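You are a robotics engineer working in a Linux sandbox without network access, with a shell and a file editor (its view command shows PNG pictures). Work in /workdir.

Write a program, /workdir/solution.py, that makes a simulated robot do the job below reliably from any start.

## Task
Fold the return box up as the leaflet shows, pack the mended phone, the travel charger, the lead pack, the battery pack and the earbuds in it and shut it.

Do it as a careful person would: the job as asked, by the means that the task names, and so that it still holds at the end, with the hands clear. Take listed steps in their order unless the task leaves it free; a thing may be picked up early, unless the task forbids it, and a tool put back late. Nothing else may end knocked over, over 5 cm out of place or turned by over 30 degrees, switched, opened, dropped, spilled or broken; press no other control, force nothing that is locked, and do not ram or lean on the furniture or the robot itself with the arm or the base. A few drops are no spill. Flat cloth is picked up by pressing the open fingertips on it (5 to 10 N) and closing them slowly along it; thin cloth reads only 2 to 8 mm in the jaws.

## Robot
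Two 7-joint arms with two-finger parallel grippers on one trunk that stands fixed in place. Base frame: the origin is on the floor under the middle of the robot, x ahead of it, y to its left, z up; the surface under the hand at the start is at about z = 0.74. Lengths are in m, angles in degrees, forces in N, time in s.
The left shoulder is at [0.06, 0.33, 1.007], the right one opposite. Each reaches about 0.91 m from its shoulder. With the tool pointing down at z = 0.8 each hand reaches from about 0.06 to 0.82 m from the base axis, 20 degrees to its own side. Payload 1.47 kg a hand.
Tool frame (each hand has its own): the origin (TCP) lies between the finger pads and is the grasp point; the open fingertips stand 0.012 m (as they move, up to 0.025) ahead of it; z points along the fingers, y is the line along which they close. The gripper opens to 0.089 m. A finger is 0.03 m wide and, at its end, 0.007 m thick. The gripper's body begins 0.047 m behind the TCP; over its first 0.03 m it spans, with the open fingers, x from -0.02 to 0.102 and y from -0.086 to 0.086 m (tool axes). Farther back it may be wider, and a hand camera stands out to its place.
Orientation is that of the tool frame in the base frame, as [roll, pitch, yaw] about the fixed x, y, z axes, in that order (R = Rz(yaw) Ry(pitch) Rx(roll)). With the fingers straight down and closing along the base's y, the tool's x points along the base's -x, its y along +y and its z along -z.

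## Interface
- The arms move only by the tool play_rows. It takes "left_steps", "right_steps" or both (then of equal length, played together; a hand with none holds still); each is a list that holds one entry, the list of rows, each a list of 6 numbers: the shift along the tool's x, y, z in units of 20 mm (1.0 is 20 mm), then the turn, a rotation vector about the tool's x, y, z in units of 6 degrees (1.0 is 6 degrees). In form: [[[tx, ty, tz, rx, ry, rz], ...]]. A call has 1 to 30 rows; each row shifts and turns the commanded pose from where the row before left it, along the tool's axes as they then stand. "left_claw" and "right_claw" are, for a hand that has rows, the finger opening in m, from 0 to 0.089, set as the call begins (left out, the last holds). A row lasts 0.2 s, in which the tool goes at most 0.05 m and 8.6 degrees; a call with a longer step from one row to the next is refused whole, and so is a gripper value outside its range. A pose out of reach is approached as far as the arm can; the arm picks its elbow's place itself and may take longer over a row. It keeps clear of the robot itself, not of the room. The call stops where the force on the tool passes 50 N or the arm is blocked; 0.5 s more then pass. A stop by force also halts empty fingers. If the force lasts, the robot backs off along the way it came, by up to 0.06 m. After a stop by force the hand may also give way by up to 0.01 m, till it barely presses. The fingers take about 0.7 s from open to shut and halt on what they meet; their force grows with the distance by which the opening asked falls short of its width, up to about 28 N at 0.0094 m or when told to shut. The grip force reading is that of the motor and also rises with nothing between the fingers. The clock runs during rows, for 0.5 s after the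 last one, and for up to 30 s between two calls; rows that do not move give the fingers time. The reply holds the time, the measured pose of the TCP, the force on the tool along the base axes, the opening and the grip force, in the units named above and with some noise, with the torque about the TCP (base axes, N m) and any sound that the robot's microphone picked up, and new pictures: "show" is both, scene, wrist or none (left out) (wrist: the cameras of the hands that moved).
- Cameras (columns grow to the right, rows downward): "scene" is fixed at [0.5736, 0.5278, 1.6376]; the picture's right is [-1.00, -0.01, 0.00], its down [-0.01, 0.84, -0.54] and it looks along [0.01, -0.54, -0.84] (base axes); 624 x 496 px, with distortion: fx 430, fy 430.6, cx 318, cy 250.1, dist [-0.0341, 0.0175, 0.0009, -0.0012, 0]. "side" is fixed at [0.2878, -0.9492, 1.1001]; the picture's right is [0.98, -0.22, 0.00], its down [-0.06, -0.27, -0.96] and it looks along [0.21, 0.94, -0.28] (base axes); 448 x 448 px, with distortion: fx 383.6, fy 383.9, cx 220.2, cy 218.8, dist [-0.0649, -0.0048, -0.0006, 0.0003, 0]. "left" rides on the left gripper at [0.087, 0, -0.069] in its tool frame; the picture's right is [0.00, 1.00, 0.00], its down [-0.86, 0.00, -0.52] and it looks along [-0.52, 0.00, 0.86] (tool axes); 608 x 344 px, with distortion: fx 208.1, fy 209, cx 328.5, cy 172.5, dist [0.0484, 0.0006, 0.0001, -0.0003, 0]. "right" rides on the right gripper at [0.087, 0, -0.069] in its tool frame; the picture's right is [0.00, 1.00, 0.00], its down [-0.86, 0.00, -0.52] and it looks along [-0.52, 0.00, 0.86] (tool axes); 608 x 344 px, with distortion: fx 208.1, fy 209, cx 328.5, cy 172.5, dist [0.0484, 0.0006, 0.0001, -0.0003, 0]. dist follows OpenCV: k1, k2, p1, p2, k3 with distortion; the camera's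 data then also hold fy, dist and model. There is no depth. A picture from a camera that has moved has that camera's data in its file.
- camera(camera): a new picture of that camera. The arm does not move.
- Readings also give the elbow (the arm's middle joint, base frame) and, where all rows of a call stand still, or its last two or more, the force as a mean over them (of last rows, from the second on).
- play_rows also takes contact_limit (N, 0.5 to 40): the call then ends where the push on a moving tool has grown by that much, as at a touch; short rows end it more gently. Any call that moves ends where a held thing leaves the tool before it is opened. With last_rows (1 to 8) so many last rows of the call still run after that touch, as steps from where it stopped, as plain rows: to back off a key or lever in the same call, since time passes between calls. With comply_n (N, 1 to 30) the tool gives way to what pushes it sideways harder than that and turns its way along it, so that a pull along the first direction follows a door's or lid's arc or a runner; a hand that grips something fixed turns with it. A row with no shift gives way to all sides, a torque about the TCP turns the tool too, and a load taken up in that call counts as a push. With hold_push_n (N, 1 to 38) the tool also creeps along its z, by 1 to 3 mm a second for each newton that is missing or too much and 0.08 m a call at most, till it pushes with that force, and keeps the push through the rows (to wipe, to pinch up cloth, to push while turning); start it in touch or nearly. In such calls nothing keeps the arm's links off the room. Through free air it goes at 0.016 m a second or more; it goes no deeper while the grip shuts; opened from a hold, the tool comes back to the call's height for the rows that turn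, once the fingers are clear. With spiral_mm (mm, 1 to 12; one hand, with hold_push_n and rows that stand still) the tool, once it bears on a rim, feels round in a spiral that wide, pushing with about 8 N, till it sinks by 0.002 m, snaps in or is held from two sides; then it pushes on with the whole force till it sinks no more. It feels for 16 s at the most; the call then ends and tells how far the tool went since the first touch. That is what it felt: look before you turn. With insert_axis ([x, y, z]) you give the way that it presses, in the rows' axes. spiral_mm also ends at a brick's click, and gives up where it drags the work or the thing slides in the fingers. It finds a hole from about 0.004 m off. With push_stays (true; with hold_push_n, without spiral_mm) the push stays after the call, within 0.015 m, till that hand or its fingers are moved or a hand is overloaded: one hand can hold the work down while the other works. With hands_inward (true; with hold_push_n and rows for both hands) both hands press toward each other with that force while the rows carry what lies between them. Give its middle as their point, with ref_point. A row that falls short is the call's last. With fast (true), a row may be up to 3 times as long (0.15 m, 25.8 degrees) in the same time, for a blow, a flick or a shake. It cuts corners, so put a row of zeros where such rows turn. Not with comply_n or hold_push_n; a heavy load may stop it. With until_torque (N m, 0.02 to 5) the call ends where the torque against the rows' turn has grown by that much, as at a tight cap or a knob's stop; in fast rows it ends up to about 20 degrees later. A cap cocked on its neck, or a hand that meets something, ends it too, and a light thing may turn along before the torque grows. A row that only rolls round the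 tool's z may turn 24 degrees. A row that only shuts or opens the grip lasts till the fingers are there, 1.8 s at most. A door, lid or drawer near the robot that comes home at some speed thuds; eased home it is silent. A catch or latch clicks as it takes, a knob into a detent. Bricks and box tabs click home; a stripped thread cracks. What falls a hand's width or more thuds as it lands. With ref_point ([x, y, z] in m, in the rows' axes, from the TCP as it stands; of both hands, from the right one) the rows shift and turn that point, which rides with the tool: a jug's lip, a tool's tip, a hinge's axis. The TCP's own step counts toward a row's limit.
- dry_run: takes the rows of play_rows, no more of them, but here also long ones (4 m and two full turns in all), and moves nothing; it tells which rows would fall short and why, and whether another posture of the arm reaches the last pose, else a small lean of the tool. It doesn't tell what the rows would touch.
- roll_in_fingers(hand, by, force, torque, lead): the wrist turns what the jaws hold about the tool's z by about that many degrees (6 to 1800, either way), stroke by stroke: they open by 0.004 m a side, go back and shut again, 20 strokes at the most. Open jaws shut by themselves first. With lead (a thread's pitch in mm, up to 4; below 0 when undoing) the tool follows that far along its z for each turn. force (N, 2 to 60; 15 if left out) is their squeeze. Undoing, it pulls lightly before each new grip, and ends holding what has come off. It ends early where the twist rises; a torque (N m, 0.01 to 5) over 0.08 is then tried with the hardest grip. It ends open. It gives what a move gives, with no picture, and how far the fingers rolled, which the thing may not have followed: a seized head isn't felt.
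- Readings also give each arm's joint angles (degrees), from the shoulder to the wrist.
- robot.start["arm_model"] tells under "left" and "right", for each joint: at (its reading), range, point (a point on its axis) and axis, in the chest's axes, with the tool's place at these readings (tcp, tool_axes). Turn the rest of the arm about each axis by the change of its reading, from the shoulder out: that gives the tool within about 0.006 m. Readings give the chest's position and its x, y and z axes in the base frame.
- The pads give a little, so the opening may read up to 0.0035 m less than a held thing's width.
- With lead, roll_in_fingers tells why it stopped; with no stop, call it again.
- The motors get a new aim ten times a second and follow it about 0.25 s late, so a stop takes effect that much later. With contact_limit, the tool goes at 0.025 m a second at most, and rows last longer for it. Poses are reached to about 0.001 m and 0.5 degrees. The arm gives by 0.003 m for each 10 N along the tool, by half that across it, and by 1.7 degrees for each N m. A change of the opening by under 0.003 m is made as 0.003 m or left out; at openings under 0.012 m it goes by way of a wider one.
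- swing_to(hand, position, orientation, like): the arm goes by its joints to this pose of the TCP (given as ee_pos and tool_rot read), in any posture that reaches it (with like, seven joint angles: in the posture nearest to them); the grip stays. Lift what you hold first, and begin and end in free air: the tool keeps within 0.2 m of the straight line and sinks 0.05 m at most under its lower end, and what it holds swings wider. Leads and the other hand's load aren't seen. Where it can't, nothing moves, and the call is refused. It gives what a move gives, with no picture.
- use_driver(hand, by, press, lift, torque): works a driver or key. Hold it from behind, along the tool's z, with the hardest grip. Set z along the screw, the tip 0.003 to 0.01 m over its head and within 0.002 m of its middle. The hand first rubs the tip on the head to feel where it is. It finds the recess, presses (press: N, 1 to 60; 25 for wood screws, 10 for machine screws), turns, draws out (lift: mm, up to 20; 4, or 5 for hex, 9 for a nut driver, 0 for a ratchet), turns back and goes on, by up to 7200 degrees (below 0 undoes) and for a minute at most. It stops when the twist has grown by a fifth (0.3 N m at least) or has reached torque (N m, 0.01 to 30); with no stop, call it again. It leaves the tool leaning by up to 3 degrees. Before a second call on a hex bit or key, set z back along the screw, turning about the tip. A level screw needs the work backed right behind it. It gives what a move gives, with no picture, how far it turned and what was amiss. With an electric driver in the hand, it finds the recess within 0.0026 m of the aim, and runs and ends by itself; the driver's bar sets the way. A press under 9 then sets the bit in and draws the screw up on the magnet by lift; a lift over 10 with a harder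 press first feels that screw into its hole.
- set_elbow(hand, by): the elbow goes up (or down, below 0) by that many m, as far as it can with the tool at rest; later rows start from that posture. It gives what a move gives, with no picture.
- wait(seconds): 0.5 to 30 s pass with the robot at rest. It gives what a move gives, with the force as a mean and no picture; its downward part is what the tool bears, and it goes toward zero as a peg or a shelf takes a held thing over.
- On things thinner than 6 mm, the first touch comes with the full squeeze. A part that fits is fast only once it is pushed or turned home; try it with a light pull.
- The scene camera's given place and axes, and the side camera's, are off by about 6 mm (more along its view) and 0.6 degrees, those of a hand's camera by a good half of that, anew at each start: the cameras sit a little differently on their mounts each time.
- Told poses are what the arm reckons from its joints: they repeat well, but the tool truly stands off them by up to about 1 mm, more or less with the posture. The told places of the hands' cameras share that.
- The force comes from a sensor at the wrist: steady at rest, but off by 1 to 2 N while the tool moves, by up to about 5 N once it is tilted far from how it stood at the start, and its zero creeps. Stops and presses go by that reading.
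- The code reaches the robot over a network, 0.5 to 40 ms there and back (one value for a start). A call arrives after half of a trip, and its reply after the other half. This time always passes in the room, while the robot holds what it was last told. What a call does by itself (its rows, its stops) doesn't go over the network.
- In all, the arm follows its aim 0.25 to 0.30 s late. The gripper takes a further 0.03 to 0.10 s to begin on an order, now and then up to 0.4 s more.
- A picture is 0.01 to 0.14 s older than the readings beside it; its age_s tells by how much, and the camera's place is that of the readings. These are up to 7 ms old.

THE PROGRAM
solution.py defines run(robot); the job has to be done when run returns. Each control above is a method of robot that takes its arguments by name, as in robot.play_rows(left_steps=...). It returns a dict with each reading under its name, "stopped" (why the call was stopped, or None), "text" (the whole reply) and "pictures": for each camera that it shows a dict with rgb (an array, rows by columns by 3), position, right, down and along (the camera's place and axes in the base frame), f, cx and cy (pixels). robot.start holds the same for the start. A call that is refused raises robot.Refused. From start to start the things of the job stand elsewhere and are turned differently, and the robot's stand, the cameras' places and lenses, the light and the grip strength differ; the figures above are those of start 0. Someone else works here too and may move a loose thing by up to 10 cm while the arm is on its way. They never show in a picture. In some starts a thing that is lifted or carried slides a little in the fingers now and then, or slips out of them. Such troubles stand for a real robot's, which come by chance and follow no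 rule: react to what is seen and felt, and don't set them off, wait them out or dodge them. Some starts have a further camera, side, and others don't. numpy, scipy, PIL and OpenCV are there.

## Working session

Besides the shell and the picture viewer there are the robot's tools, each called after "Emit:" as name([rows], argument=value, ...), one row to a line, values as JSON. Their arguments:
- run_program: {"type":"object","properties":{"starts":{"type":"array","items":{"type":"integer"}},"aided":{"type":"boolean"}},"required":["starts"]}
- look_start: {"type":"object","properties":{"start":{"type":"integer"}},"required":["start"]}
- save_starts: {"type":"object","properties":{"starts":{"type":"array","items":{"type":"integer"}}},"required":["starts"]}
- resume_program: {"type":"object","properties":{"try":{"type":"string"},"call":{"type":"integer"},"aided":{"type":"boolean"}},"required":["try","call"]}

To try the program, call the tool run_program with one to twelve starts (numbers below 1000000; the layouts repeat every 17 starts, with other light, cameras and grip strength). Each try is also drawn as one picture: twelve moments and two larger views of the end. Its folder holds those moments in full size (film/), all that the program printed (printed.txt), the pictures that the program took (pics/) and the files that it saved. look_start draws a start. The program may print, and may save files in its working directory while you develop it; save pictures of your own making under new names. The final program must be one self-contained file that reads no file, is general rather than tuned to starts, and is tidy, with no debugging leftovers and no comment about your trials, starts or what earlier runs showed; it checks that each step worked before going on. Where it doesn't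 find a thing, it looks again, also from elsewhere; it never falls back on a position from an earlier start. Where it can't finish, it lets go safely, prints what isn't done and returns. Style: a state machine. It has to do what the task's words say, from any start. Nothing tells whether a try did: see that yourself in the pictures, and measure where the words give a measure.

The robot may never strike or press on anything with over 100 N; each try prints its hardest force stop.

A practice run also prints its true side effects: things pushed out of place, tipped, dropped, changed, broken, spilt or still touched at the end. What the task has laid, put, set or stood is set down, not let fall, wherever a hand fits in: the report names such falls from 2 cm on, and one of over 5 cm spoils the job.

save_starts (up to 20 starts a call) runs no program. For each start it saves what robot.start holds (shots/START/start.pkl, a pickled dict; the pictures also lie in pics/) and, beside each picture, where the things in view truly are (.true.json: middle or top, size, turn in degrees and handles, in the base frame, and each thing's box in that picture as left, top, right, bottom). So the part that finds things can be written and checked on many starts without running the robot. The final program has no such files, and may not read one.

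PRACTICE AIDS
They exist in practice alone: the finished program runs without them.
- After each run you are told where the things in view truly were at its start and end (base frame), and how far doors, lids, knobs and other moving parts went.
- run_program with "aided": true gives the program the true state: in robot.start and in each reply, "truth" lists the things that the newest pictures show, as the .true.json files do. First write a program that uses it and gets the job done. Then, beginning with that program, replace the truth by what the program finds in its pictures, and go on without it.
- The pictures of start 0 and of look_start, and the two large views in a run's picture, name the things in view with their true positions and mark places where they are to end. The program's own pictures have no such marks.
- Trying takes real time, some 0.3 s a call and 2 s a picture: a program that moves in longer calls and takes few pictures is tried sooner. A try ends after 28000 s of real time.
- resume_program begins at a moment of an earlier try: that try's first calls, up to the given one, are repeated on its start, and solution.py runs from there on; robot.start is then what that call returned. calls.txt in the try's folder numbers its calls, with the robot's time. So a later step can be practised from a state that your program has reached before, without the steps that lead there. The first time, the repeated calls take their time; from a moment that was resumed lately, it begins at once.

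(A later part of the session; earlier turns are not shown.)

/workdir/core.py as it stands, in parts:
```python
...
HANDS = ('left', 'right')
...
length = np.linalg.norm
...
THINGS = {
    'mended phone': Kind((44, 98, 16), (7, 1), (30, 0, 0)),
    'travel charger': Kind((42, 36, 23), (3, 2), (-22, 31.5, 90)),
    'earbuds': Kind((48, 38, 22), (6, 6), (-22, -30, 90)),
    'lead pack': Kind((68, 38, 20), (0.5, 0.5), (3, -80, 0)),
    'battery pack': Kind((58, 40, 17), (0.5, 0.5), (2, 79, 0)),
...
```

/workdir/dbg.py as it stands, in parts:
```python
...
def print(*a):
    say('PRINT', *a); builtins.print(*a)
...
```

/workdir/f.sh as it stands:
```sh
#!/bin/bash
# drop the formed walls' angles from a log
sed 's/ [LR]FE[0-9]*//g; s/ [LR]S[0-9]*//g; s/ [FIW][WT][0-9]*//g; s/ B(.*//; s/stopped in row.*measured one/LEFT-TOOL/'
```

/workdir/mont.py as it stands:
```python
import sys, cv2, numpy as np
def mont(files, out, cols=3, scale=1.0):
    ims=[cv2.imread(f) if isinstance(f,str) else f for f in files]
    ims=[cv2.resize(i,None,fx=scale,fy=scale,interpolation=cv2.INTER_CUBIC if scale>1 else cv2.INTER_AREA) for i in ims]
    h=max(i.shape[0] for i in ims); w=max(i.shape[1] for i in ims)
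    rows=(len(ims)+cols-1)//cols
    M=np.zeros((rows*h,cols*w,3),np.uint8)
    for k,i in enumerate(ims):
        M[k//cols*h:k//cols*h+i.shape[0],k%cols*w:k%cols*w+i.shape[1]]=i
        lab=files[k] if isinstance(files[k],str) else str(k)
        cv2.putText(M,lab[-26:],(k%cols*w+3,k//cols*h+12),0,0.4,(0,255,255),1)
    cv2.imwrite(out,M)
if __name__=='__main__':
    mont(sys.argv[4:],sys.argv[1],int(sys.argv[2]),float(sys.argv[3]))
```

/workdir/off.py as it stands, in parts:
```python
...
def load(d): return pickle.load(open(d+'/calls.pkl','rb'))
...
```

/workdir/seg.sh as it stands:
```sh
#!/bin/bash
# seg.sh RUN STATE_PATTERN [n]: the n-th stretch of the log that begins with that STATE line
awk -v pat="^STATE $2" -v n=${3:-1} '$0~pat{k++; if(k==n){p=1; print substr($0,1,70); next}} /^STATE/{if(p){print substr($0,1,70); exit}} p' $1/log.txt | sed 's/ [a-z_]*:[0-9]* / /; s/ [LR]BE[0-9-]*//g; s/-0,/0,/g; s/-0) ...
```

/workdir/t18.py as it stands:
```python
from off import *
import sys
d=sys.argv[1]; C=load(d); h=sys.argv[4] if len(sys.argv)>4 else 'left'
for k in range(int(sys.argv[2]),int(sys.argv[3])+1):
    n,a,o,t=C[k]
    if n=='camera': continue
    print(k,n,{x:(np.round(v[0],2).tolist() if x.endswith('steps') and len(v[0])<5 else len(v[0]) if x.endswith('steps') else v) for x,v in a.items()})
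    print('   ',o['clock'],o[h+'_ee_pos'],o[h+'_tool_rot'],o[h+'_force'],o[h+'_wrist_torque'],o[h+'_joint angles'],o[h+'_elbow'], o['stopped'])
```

View /workdir/v/a.png

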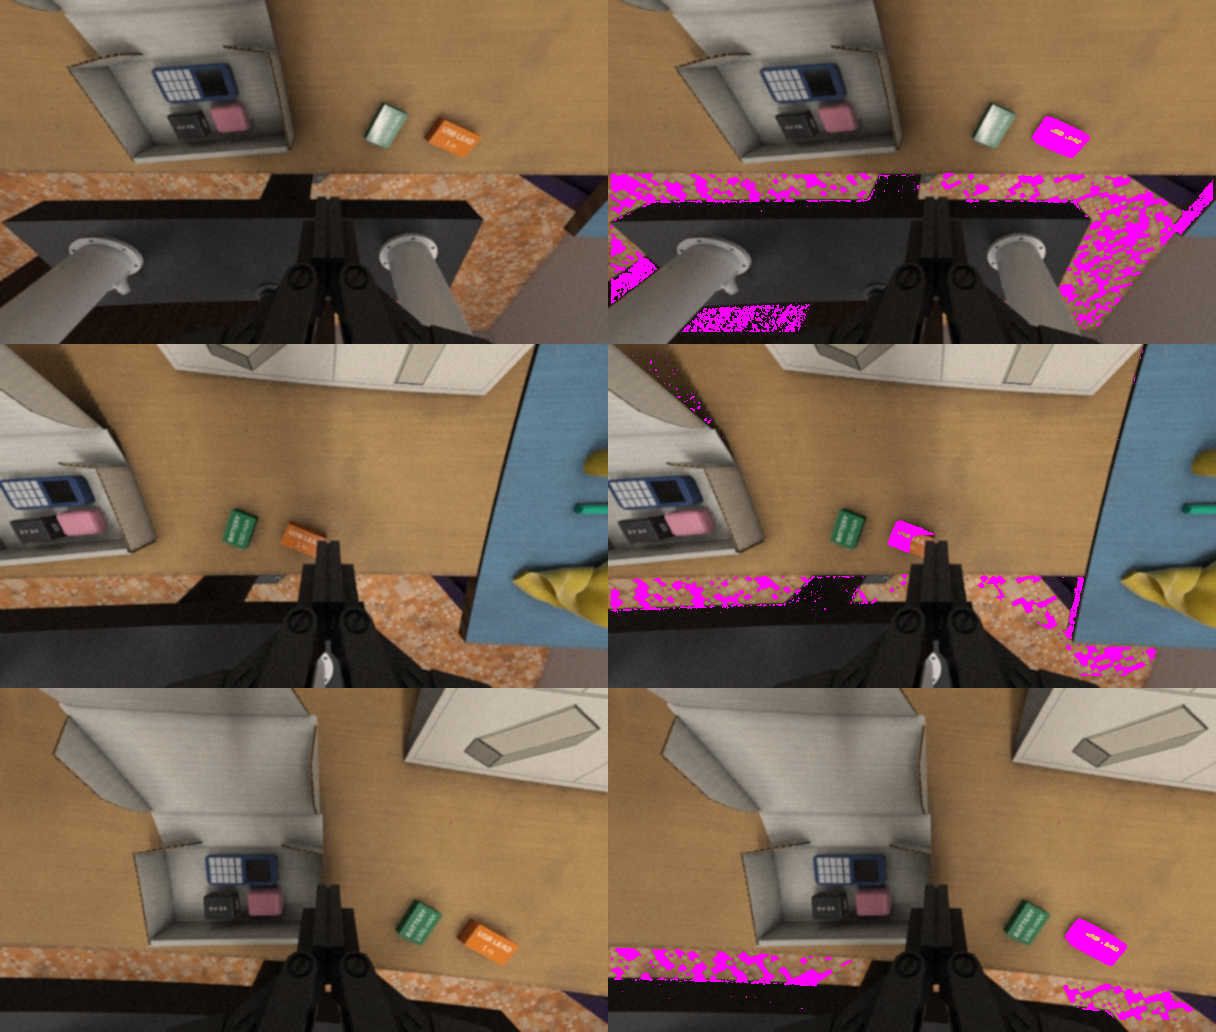

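```bash
cd /workdir && (W=400 ./seg.sh runs/053_start110 PARK; W=400 ./seg.sh runs/053_start110 PACK;  W=400 ./seg.sh runs/053_start110 PACK 2) | sed 's/stops so far: ., the hardest at 50 N//' | ./f.sh | cut -c1-200; grep -l "left the fingers\|held thing" runs/*/log.txt; python3 t18.py runs/053_start110 143 146 | cut -c1-420
```

```text
STATE PARK left wing call 137 240s [406.7 120.9   7.1] -> [406.7 120.9
  plan mended phone 17 left 44 [-61.1  13.5 -24.5] [620.  480.   28.9]
#138 244s L(51,119,188.9) F(0,0,0) R(49,-121,190.1) F(1,0,0)  |
#139 246s R(-59,-416,220.0) F(0,0,0)  |
#140 250s L(215,167,65.8) F(1,0,0) w60.1  |
#142 251s L(216,170,29.0) F(1,0,0) w60.1  |
#143 252s L(216,170,12.6) F(1,0,0) w60.1  |
#144 254s L(216,171,10.5) F(0,0,0) w44.0  |
#145 256s L(109,172,67.0) F(1,0,0)  LEFT-TOOL |
PRINT PARK (left wing): the load left the fingers
#146 257s L(109,172,169.9) F(1,0,-1)  |
#147 258s R(-59,-416,219.7) F(0,0,0)  |
#148 259s L(109,172,170.0) F(0,0,0) R(-59,-416,219.7) F(0,0,0)  |
#149 262s L(50,120,188.9) F(0,0,0) R(50,-120,189.9) F(1,0,0)  |
  locate left wing err [ 1.6 -1.3  0. ] {} 
  things {'trav': '3,1', 'earb': '3,0', 'lead': '2,0', 'batt': '3,0', 'mend': '1,0'}
STATE PARK left wing call 151 262s [406.8 120.9   7. ] -> [406.8 120.9
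STATE PACK packing call 279 504s [383.5 103.6   4.7]   [[36, -32, -17,
  plan mended phone 20 left 44 [-81.    4.4 -27.7] [ 413.4  106.1 -175.3]
#280 507s L(55,125,190.6) F(0,-1,0) R(58,-115,190.7) F(1,0,0)  | RLW94 LLW90 LF53
#281 509s R(-17,-405,220.9) F(0,0,0)  | BW6 LLW90 L35 LF53
#282 514s L(267,355,65.6) F(0,0,0) w60.5  | LLW90
#284 515s L(267,354,28.9) F(1,0,0) w60.5  | LLW90
#285 516s L(267,353,12.9) F(1,0,0) w60.5  | LLW90
#286 518s L(267,354,10.5) F(0,0,0) w44.0  | LLW90
#287 520s L(115,355,68.2) F(0,0,0)  LEFT-TOOL | LLW90
PRINT PACK (packing): the load left the fingers
#288 521s L(114,354,170.0) F(0,0,0)  | LLW90
#289 522s R(-17,-404,220.6) F(0,0,0)  | LLW90
#290 523s L(114,355,169.7) F(0,0,0) R(-17,-404,220.6) F(0,0,0)  | LLW90
#291 527s L(50,120,190.5) F(0,0,0) R(50,-121,189.0) F(1,0,0)  | RLW94 LLW90 LF53
  locate packing err [ 1.3 -0.8 -0.5] {'back wall': (25, 6), 'lid': (0, 35)} 
  things {'trav': '3,3', 'earb': '3,1', 'lead': '2,0', 'batt': '3,0', 'mend': '4,1'}
STATE PACK packing call 293 527s [383.4 103.3   4.5]   [[43, -34, -22,
STATE PACK packing call 293 527s [383.4 103.3   4.5]   [[43, -34, -22,
  plan mended phone 28 left 44 [-59.6  14.2 -24.2] [ 413.3  105.7 -175.5]
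#294 530s L(50,120,190.5) F(0,0,0) R(50,-120,189.2) F(1,0,0)  | RLW94 LLW90 LF53
#295 532s R(-15,-402,220.8) F(0,0,0)  | BW6 LLW90 L35 LF53
#296 537s L(201,345,65.8) F(1,0,0) w60.1  | LLW90
#298 538s L(202,349,28.7) F(1,0,0) w60.1  | LLW90
#299 539s L(203,348,12.1) F(1,0,0) w60.1  | LLW90
#300 541s L(202,349,10.1) F(1,0,0) w44.0  | LLW90
#301 548s L(31,0,66.6) F(-1,0,-1) w44.0  | BW7 LLW90 L34
#302 549s L(35,-4,55.5) F(-1,0,2) w44.0  stopped in row 2 (left hand): the force on the tool passed its limit at 50 N (the readings are from after the stop); the commanded pose is n | BW6 LLW90 L34
#303 554s L(201,350,67.3) F(1,0,-1) w44.0  | BW6 LLW90
#304 555s L(201,350,38.6) F(0,0,4) w44.0  | BW5 LLW90
#305 556s L(201,350,32.3) F(1,0,-1) w44.0  stopped in row 1 (left hand): the force on the tool changed by as much as was asked; the commanded pose now lies on the row's line, as far a | BW5 LLW90
#306 557s L(202,350,28.8) F(1,0,-1) w44.0  stopped in row 1 (left hand): the force on the tool changed by as much as was asked; the commanded pose now lies on the row's line, as far a | BW5 LLW90
PRINT PACK (packing): something is in the way of the load
#307 558s R(-16,-403,220.6) F(0,0,0)  | BW5 LLW90
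#308 560s L(202,349,30.1) F(1,0,0) w52.1  | BW5 LLW90
#309 563s L(201,350,170.5) F(1,0,0) w52.4  | BW6 LLW90
#310 563s L(201,350,170.6) F(1,0,0) w52.4 R(-16,-403,220.6) F(0,1,0)  | BW6 LLW90
#311 566s L(50,120,189.6) F(0,0,0) R(50,-120,190.4) F(1,0,0)  | RLW94 L28 LF53
  locate packing err [  67.9 -243.7   36.5] {'back wall': (25, 6), 'lid': (0, 28)} FAILED
#314 571s L(32,194,219.8) F(0,0,0) R(-15,-403,219.6) F(0,1,0)  | RLW94 BW6
#317 573s L(131,57,209.5) F(0,0,0) R(105,-283,210.6) F(1,0,0)  | RLW94 BW6 L28 LF53
  locate packing err [  67.9 -243.7   36.5] {'back wall': (25, 6), 'lid': (0, 28)} FAILED
PRINT LOOK (packing): the box is not in sight
#320 579s R(105,-283,210.5) F(1,0,0)  | RLW94 BW6 L28 LF53
#321 580s L(131,57,209.5) F(0,0,0)  | RLW94 BW6 L28 LF53
#322 581s L(131,57,209.5) F(0,0,0) R(105,-283,210.5) F(1,0,0)  | RLW94 BW6 L28 LF53
#323 582s L(50,120,189.1) F(0,0,0) R(49,-119,190.5) F(1,0,0)  | RLW94 L28 LF53
  locate packing err [  67.9 -243.7   36.5] {'back wall': (25, 6), 'lid': (0, 28)} FAILED
#326 587s L(32,195,220.8) F(0,0,0) R(-16,-404,221.0) F(0,1,0)  | RLW94 BW6
#329 589s L(133,57,209.0) F(0,0,0) R(105,-282,209.5) F(1,0,0)  | RLW94 BW6 L28 LF53
  locate packing err [  67.9 -243.7   36.5] {'back wall': (25, 6), 'lid': (0, 28)} FAILED
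PRINT LOOK (packing): the box is not in sight
#332 596s R(105,-283,209.6) F(1,0,0)  | RLW94 BW6 L28 LF53
#333 597s L(133,57,209.1) F(0,0,0)  | RLW94 BW6 L28 LF53
#334 598s L(133,57,209.1) F(0,0,0) R(105,-283,209.6) F(1,0,0)  | RLW94 BW6 L28 LF53
#335 600s L(49,120,189.3) F(0,0,0) R(50,-120,190.9) F(1,0,0)  | RLW94 L28 LF53
  locate packing err [  67.9 -243.7   36.5] {'back wall': (25, 6), 'lid': (0, 28)} FAILED
#338 604s L(33,195,220.1) F(0,0,0) R(-16,-403,218.0) F(0,1,0)  | RLW94 BW6
#341 606s L(131,56,209.0) F(0,-1,0) R(105,-282,210.9) F(1,0,0)  | RLW94 BW6 L28 LF53
  locate packing err [  67.9 -243.7   36.5] {'back wall': (25, 6), 'lid': (0, 28)} FAILED
PRINT LOOK (packing): the box is not in sight
#344 614s R(105,-282,210.9) F(1,0,0)  | RLW94 BW6 L28 LF53
#345 614s L(131,56,209.0) F(0,0,0)  | RLW94 BW6 L28 LF53
#346 615s L(131,56,209.0) F(0,0,1) R(105,-282,210.9) F(1,0,0)  | RLW94 BW6 L28 LF53
#347 618s L(50,121,191.1) F(0,0,0) R(51,-121,190.5) F(1,0,0)  | RLW94 L28 LF53
  locate packing err [  67.9 -243.7   36.5] {'back wall': (25, 6), 'lid': (0, 28)} FAILED
#350 623s L(32,194,220.3) F(0,0,0) R(-15,-404,218.3) F(0,1,0)  | RLW94 BW6
#353 625s L(131,57,209.7) F(0,0,0) R(105,-282,210.2) F(1,0,0)  | RLW94 BW6 L28 LF53
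  locate packing err [  67.9 -243.7   36.5] {'back wall': (25, 6), 'lid': (0, 28)} FAILED
PRINT LOOK (packing): the box is not in sight
#356 631s R(105,-283,210.2) F(1,0,0)  | RLW94 BW6 L28 LF53
#357 632s L(131,57,209.8) F(0,0,1)  | RLW94 BW6 L28 LF53
#358 632s L(131,57,209.8) F(0,0,0) R(105,-283,210.2) F(1,0,0)  | RLW94 BW6 L28 LF53
#359 634s L(51,120,189.4) F(0,0,0) R(50,-119,190.6) F(1,0,0)  | RLW94 L28 LF53
  locate packing err [  67.9 -243.7   36.5] {'back wall': (25, 6), 'lid': (0, 28)} FAILED
#362 639s L(33,195,221.1) F(0,0,0) R(-16,-404,219.2) F(0,1,0)  | RLW94 BW6
#365 641s L(131,56,209.9) F(0,0,0) R(105,-281,210.2) F(1,0,0)  | RLW94 BW6 L28 LF53
  locate packing err [  67.9 -243.7   36.5] {'back wall': (25, 6), 'lid': (0, 28)} FAILED
PRINT LOOK (packing): the box is not in sight
#368 648s R(105,-281,210.1) F(1,0,0)  | RLW94 BW6 L28 LF53
#369 649s L(131,57,210.0) F(0,0,0)  | RLW94 BW6 L28 LF53
#370 650s L(131,57,210.0) F(0,-1,0) R(105,-281,210.1) F(1,0,0)  | RLW94 BW6 L28 LF53
#371 652s L(50,119,189.6) F(0,0,0) R(50,-121,190.5) F(1,0,0)  | RLW94 L28 LF53
#374 654s L(50,119,189.7) F(0,0,0) R(50,-120,190.2) F(1,0,0)  | RLW94 L28 LF53
  locate packing err [  67.9 -243.7   36.5] {'back wall': (25, 6), 'lid': (0, 28)} FAILED
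#375 659s L(32,195,219.9) F(0,0,0) R(-16,-404,220.2) F(0,1,0)  | RLW94 BW6
#378 661s L(131,56,210.1) F(0,0,0) R(105,-283,209.3) F(1,0,0)  | RLW94 BW6 L28 LF53
  locate packing err [  67.9 -243.7   36.5] {'back wall': (25, 6), 'lid': (0, 28)} FAILED
PRINT LOOK (packing): the box is not in sight
#381 668s R(105,-283,209.4) F(1,0,0)  | RLW94 BW6 L28 LF53
#382 668s L(131,56,210.1) F(0,0,0)  | RLW94 BW6 L28 LF53
#383 669s L(131,56,210.1) F(0,0,0) R(105,-283,209.4) F(1,0,0)  | RLW94 BW6 L28 LF53
#384 671s L(50,120,189.5) F(0,0,0) R(50,-119,190.5) F(1,0,0)  | RLW94 L28 LF53
  locate packing err [  67.9 -243.7   36.5] {'back wall': (25, 6), 'lid': (0, 28)} FAILED
#387 676s L(33,195,220.7) F(0,0,0) R(-15,-404,220.7) F(0,1,0)  | RLW94 BW6
#390 678s L(132,57,210.4) F(0,0,0) R(105,-282,209.1) F(1,0,0)  | RLW94 BW6 L28 LF53
  locate packing err [  67.9 -243.7   36.5] {'back wall': (25, 6), 'lid': (0, 28)} FAILED
PRINT LOOK (packing): the box is not in sight
#393 685s L(131,57,210.4) F(0,0,0)  | RLW94 BW6 L28 LF53
#394 686s R(105,-282,209.1) F(1,0,0)  | RLW94 BW6 L28 LF53
#395 687s L(131,57,210.4) F(0,0,0) R(105,-282,209.1) F(1,0,0)  | RLW94 BW6 L28 LF53
#396 688s L(50,120,189.7) F(0,0,0) R(51,-119,190.4) F(1,1,0)  | RLW94 L28 LF53
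  locate packing err [  67.9 -243.7   36.5] {'back wall': (25, 6), 'lid': (0, 28)} FAILED
#399 694s L(32,195,220.5) F(0,0,0) R(-15,-404,219.6) F(0,1,0)  | RLW94 BW6
#402 696s L(131,56,209.9) F(0,0,0) R(105,-282,209.7) F(1,0,0)  | RLW94 BW6 L28 LF53
  locate packing err [  67.9 -243.7   36.5] {'back wall': (25, 6), 'lid': (0, 28)} FAILED
PRINT LOOK (packing): the box is not in sight
#405 703s L(131,56,210.0) F(0,0,0)  | RLW94 BW6 L28 LF53
#406 704s R(105,-283,209.6) F(1,0,0)  | RLW94 BW6 L28 LF53
#407 705s L(131,56,210.0) F(0,0,0) R(105,-283,209.6) F(1,0,0)  | RLW94 BW6 L28 LF53
#408 706s L(49,119,189.4) F(0,0,0) R(50,-120,189.7) F(1,0,0)  | RLW94 L28 LF53
  locate packing err [  67.9 -243.7   36.5] {'back wall': (25, 6), 'lid': (0, 28)} FAILED
#411 711s L(33,195,220.8) F(0,0,0) R(-16,-404,219.6) F(0,1,0)  | RLW94 BW6
#414 713s L(132,56,210.1) F(0,0,0) R(106,-283,210.2) F(1,0,0)  | RLW94 BW6 L28 LF53
  locate packing err [  67.9 -243.7   36.5] {'back wall': (25, 6), 'lid': (0, 28)} FAILED
PRINT LOOK (packing): the box is not in sight
#417 719s L(132,56,210.1) F(0,0,0)  | RLW94 BW6 L28 LF53
#418 720s R(106,-283,210.2) F(1,0,0)  | RLW94 BW6 L28 LF53
#419 721s L(132,56,210.1) F(0,0,0) R(106,-283,210.2) F(1,0,-1)  | RLW94 BW6 L28 LF53
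#420 723s L(50,120,189.1) F(0,0,0) R(49,-120,189.7) F(1,0,0)  | RLW94 L28 LF53
  locate packing err [  67.9 -243.7   36.5] {'back wall': (25, 6), 'lid': (0, 28)} FAILED
#423 728s L(32,195,220.2) F(0,0,0) R(-15,-404,221.5) F(0,1,0)  | RLW94 BW6
#426 730s L(132,57,209.8) F(0,0,0) R(104,-283,209.4) F(2,0,0)  | RLW94 BW6 L28 LF53
  locate packing err [  67.9 -243.7   36.5] {'back wall': (25, 6), 'lid': (0, 28)} FAILED
PRINT LOOK (packing): the box is not in sight
#429 736s L(132,57,209.9) F(0,0,0)  | RLW94 BW6 L28 LF53
#430 737s R(104,-283,209.5) F(1,0,0)  | RLW94 BW6 L28 LF53
#431 738s L(132,57,209.9) F(0,0,0) R(104,-283,209.5) F(2,0,0)  | RLW94 BW6 L28 LF53
#432 740s L(50,120,189.5) F(0,0,0) R(50,-119,189.9) F(1,0,0)  | RLW94 L28 LF53
  locate packing err [  67.9 -243.7   36.5] {'back wall': (25, 6), 'lid': (0, 28)} FAILED
#435 744s L(32,195,220.3) F(0,0,0) R(-15,-404,219.5) F(0,1,0)  | RLW94 BW6
#438 746s L(131,56,210.0) F(0,0,0) R(105,-283,209.6) F(2,0,-1)  | RLW94 BW6 L28 LF53
  locate packing err [  67.9 -243.7   36.5] {'back wall': (25, 6), 'lid': (0, 28)} FAILED
PRINT LOOK (packing): the box is not in sight
#441 753s L(131,56,209.8) F(0,0,0)  | RLW94 BW6 L28 LF53
#442 754s R(105,-283,209.7) F(2,0,-1)  | RLW94 BW6 L28 LF53
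#443 755s L(131,56,209.8) F(0,0,0) R(105,-283,209.7) F(1,0,-1)  | RLW94 BW6 L28 LF53
#444 756s L(49,120,189.8) F(0,0,0) R(51,-120,189.6) F(1,0,0)  | RLW94 L28 LF53
  locate packing err [  67.9 -243.7   36.5] {'back wall': (25, 6), 'lid': (0, 28)} FAILED
#447 761s L(33,195,220.5) F(0,0,0) R(-16,-404,219.5) F(0,1,0)  | RLW94 BW6
#450 763s L(131,57,209.8) F(0,-1,0) R(105,-282,210.7) F(1,0,-1)  | RLW94 BW6 L28 LF53
  locate packing err [  67.9 -243.7   36.5] {'back wall': (25, 6), 'lid': (0, 28)} FAILED
PRINT LOOK (packing): the box is not in sight
#453 769s L(131,57,209.9) F(0,-1,0)  | RLW94 BW6 L28 LF53
#454 770s R(105,-282,210.6) F(2,0,-1)  | RLW94 BW6 L28 LF53
#455 771s L(131,57,209.9) F(0,0,0) R(105,-282,210.6) F(2,0,-1)  | RLW94 BW6 L28 LF53
#456 773s L(49,119,189.5) F(0,0,0) R(49,-120,190.0) F(1,1,-1)  | RLW94 L28 LF53
  locate packing err [  67.9 -243.7   36.5] {'back wall': (25, 6), 'lid': (0, 28)} FAILED
#459 778s L(32,195,220.5) F(0,0,0) R(-15,-404,221.1) F(0,1,0)  | RLW94 BW6
#462 780s L(132,56,208.9) F(0,0,0) R(105,-283,209.8) F(1,0,0)  | RLW94 BW6 L28 LF53
  locate packing err [  67.9 -243.7   36.5] {'back wall': (25, 6), 'lid': (0, 28)} FAILED
PRINT LOOK (packing): the box is not in sight
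PRINT Not packing, keeping the lid raised, shutting the lid
#465 786s L(132,56,208.9) F(0,0,0)  | RLW94 BW6 L28 LF53
#466 787s R(105,-283,209.7) F(1,0,-1)  | RLW94 BW6 L28 LF53
#467 788s L(32,195,220.5) F(0,0,0) R(-15,-404,219.1) F(0,1,0)  | RLW94 BW6
runs/018_start11/log.txt
runs/020_start11/log.txt
runs/034_start11/log.txt
runs/035_start11/log.txt
runs/038_start11/log.txt
runs/041_start103/log.txt
runs/041_start104/log.txt
runs/041_start105/log.txt
runs/044_start104/log.txt
runs/046_start105/log.txt
runs/050_start104/log.txt
runs/052_start102/log.txt
runs/052_start103/log.txt
runs/052_start104/log.txt
runs/052_start105/log.txt
runs/053_start106/log.txt
runs/053_start107/log.txt
runs/053_start109/log.txt
runs/053_start110/log.txt
143 play_rows {'contact_limit': 6, 'left_steps': [[0.38, 0.0, 0.71, 0.0, 0.0, -0.0]]}
    252.3 [0.6053, 0.3077, 0.7711] [180.0, 27.9, -61.2] [0.5, 0.2, -0.2] [-0.02, 0.08, 0.05] [7.2, 42.6, 4.3, 89.1, -25.7, 69.3, -36.6] [0.294, 0.2959, 1.187] None
144 play_rows {'left_claw': 0.0, 'left_steps': 5}
    254.1 [0.6055, 0.3077, 0.7713] [180.0, 27.8, -61.2] [0.4, 0.1, -0.3] [-0.01, 0.06, 0.03] [7.2, 42.5, 4.3, 89.1, -25.7, 69.3, -36.6] [0.294, 0.2959, 1.187] None
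145 play_rows {'left_steps': 16}
    255.5 [0.499, 0.2947, 0.8285] [-179.7, 28.2, -61.3] [0.6, 0.3, -0.1] [-0.05, 0.08, 0.05] [8.1, 19.8, 6.7, 115.6, -24.6, 67.0, -32.3] [0.2059, 0.3029, 1.2651] stopped in row 5 (left hand): the held thing left the tool; the commanded pose is now the measured one
146 play_rows {'left_steps': 5}
    257.1 [0.4988, 0.2949, 0.9314] [-179.9, 28.2, -61.3] [0.7, 0.2, -0.7] [0.0, 0.12, 0.06] [8.1, 11.3, 7.5, 109.3, -21.5, 80.7, -38.1] [0.1659, 0.3079, 1.2838] None
```

```bash
cd /workdir && cat > t20.py <<'EOF'
from off import *
import sys,os
for d in sorted(glob.glob('runs/0[3-9]*')):
    if not os.path.exists(d+'/calls.pkl'): continue
    try: C=load(d)
    except Exception as e: continue
    last={}
    for k,c in enumerate(C):
        if len(c)<4: continue
        o=c[2]
        for n in list(THINGS)+['return box']:
            t=c[3].get(n)
            if not t: continue
            p=np.array(t['centre'])*1000
            if n in last and length((p-last[n][0])[:2])>12:
                k0=last[n][1]
                near=min(min(length(np.array(C[i][2][h+'_ee_pos'])*1000-q) for q in (p,last[n][0])) for i in range(k0,k+1) for h in HANDS)
                if near>(60 if n!='return box' else 150): print(d,k0,k,n,last[n][0].round(),p.round(),round(near))
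            if n not in last or c[3][n] is not C[k-1][3].get(n): last[n]=(p,k)
EOF
python3 t20.py 2>&1 | tail -30; grep -h -i "someone\|moved by" runs/*/printed.txt runs/*/calls.txt | head
```

```text
runs/036_start31 27 28 earbuds [ 474. -264.  751.] [ 418. -293.  751.] 71
runs/036_start31 28 29 earbuds [ 418. -293.  751.] [ 407. -299.  751.] 72
runs/039_start102 74 75 travel charger [543. 266. 751.] [533. 279. 751.] 156
runs/039_start102 80 81 travel charger [532. 280. 751.] [523. 288. 751.] 166
runs/041_start103 21 22 mended phone [393. 131. 748.] [458. 175. 748.] 94
runs/041_start103 140 141 earbuds [ 479. -480.  751.] [ 458. -532.  751.] 320
runs/041_start103 140 141 lead pack [ 411. -424.  750.] [ 393. -640.   19.] 281
runs/041_start103 140 141 battery pack [ 552. -388.  748.] [ 383. -509.  748.] 234
runs/041_start104 144 145 earbuds [ 619. -282.  751.] [-371. -433.   39.] 200
runs/041_start104 144 145 lead pack [ 441. -316.  750.] [ 447. -411.   10.] 250
runs/041_start104 144 145 battery pack [ 563. -303.  748.] [ 503. -361.    8.] 211
runs/041_start104 145 146 earbuds [-371. -433.   39.] [-467. -289.   19.] 1226
runs/041_start105 147 148 lead pack [ 460. -296.  750.] [ 474. -577.   10.] 287
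runs/041_start105 147 148 battery pack [ 602. -211.  748.] [ 491. -344.  748.] 212
runs/052_start104 449 450 battery pack [ 606. -356.  748.] [ 622. -376.  748.] 72
runs/053_start107 457 458 return box [312. 117.  78.] [313. 151.  74.] 908
runs/053_start108 235 236 return box [ 348. -197.  741.] [ 347. -216.  753.] 252
runs/053_start108 238 239 return box [ 347. -226.  763.] [ 317. -229.  598.] 239
runs/053_start108 239 240 return box [ 317. -229.  598.] [ 149. -464.   68.] 384
runs/053_start110 300 301 lead pack [ 419. -117.  750.] [ 426. -139.  750.] 246
runs/053_start110 302 303 travel charger [453. 411. 751.] [502. 490. 751.] 102
```

```bash
cd /workdir && grep -n "^#2[0-3] " runs/041_start103/log.txt | cut -c1-200; grep -n -A12 "^#445 " runs/052_start104/log.txt | ./f.sh | cut -c1-170;  grep -n "^#2[6-9] " runs/036_start31/log.txt | cut -c1-200
```

```text
14:#22 29s hold:1304 L(-16,179,30.0) F(0,-0,0) R(21,-63,5.2) F(0,-0,1) |  B(470,-106,2)
15:#23 31s hold:1306 R(22,-63,4.3) F(-6,-4,29) |  B(471,-106,2)
458:#445 744s approach:1529 L(50,120,189.5) F(1,1,-0) R(50,-119,190.2) F(0,0,0) | LBE84 LLW90 RBE84 RLW95 LF56
459-#446 745s approach:1531 L(29,305,219.2) F(0,1,-0) | BW35 RBE84 RLW95 L-2 LF56
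460-#447 748s approach:1532 R(49,-319,68.6) F(0,-0,0) w73.6 | LLW90 RBE84 RLW95
461-#449 750s transfer:1549 R(49,-320,33.4) F(0,-0,0) w73.6 | LLW90 RBE84 RLW95
462-#450 751s transfer:1550 R(50,-319,9.2) F(0,-0,0) w74.0 | LLW90 RBE84 RLW95
463-#451 753s transfer:1552 R(50,-319,2.3) F(0,-0,0) | LLW90 RBE84 RLW95
464-PRINT PACK (packing): the battery pack is not between the fingers
465-#452 754s recover:1158 L(29,304,219.3) F(0,1,0) | LLW90 RBE84 RLW95
466-#453 756s recover:1158 R(49,-320,170.2) F(-0,-0,0) | LBE84 LLW90 RBE84 RLW95
467-#454 757s overview:1240 L(29,304,219.3) F(0,1,0) R(49,-319,170.1) F(0,-0,0) | LBE84 LLW90 RBE84 RLW95
468-#455 759s overview:1241 L(51,120,189.9) F(1,1,0) R(51,-120,189.9) F(0,0,0) | LBE84 LLW90 RBE84 RLW95 LF56
469-  locate packing err [ 0.7 -1.4  1.1] {'left wing': (100, 90)} 
470-  things {'mend': '0,0', 'trav': '3,0', 'earb': '1,0', 'lead': '1,0', 'batt': '2,0'}
41:#26 52s pack:747 L(-23,31,71.1) F(1,0,-0) w47.2 |  B(473,-32,33)
44:#27 54s pack:749 L(0,200,190.9) F(1,1,0) w47.2 |  B(473,-32,33)
46:#28 60s pack:729 R(-125,-195,63.0) F(-0,-0,0) w68.4 |  B(473,-32,33)
48:#29 61s pack:729 R(-188,-189,64.4) F(-0,-0,-0) w68.4 |  B(473,-32,33)
```

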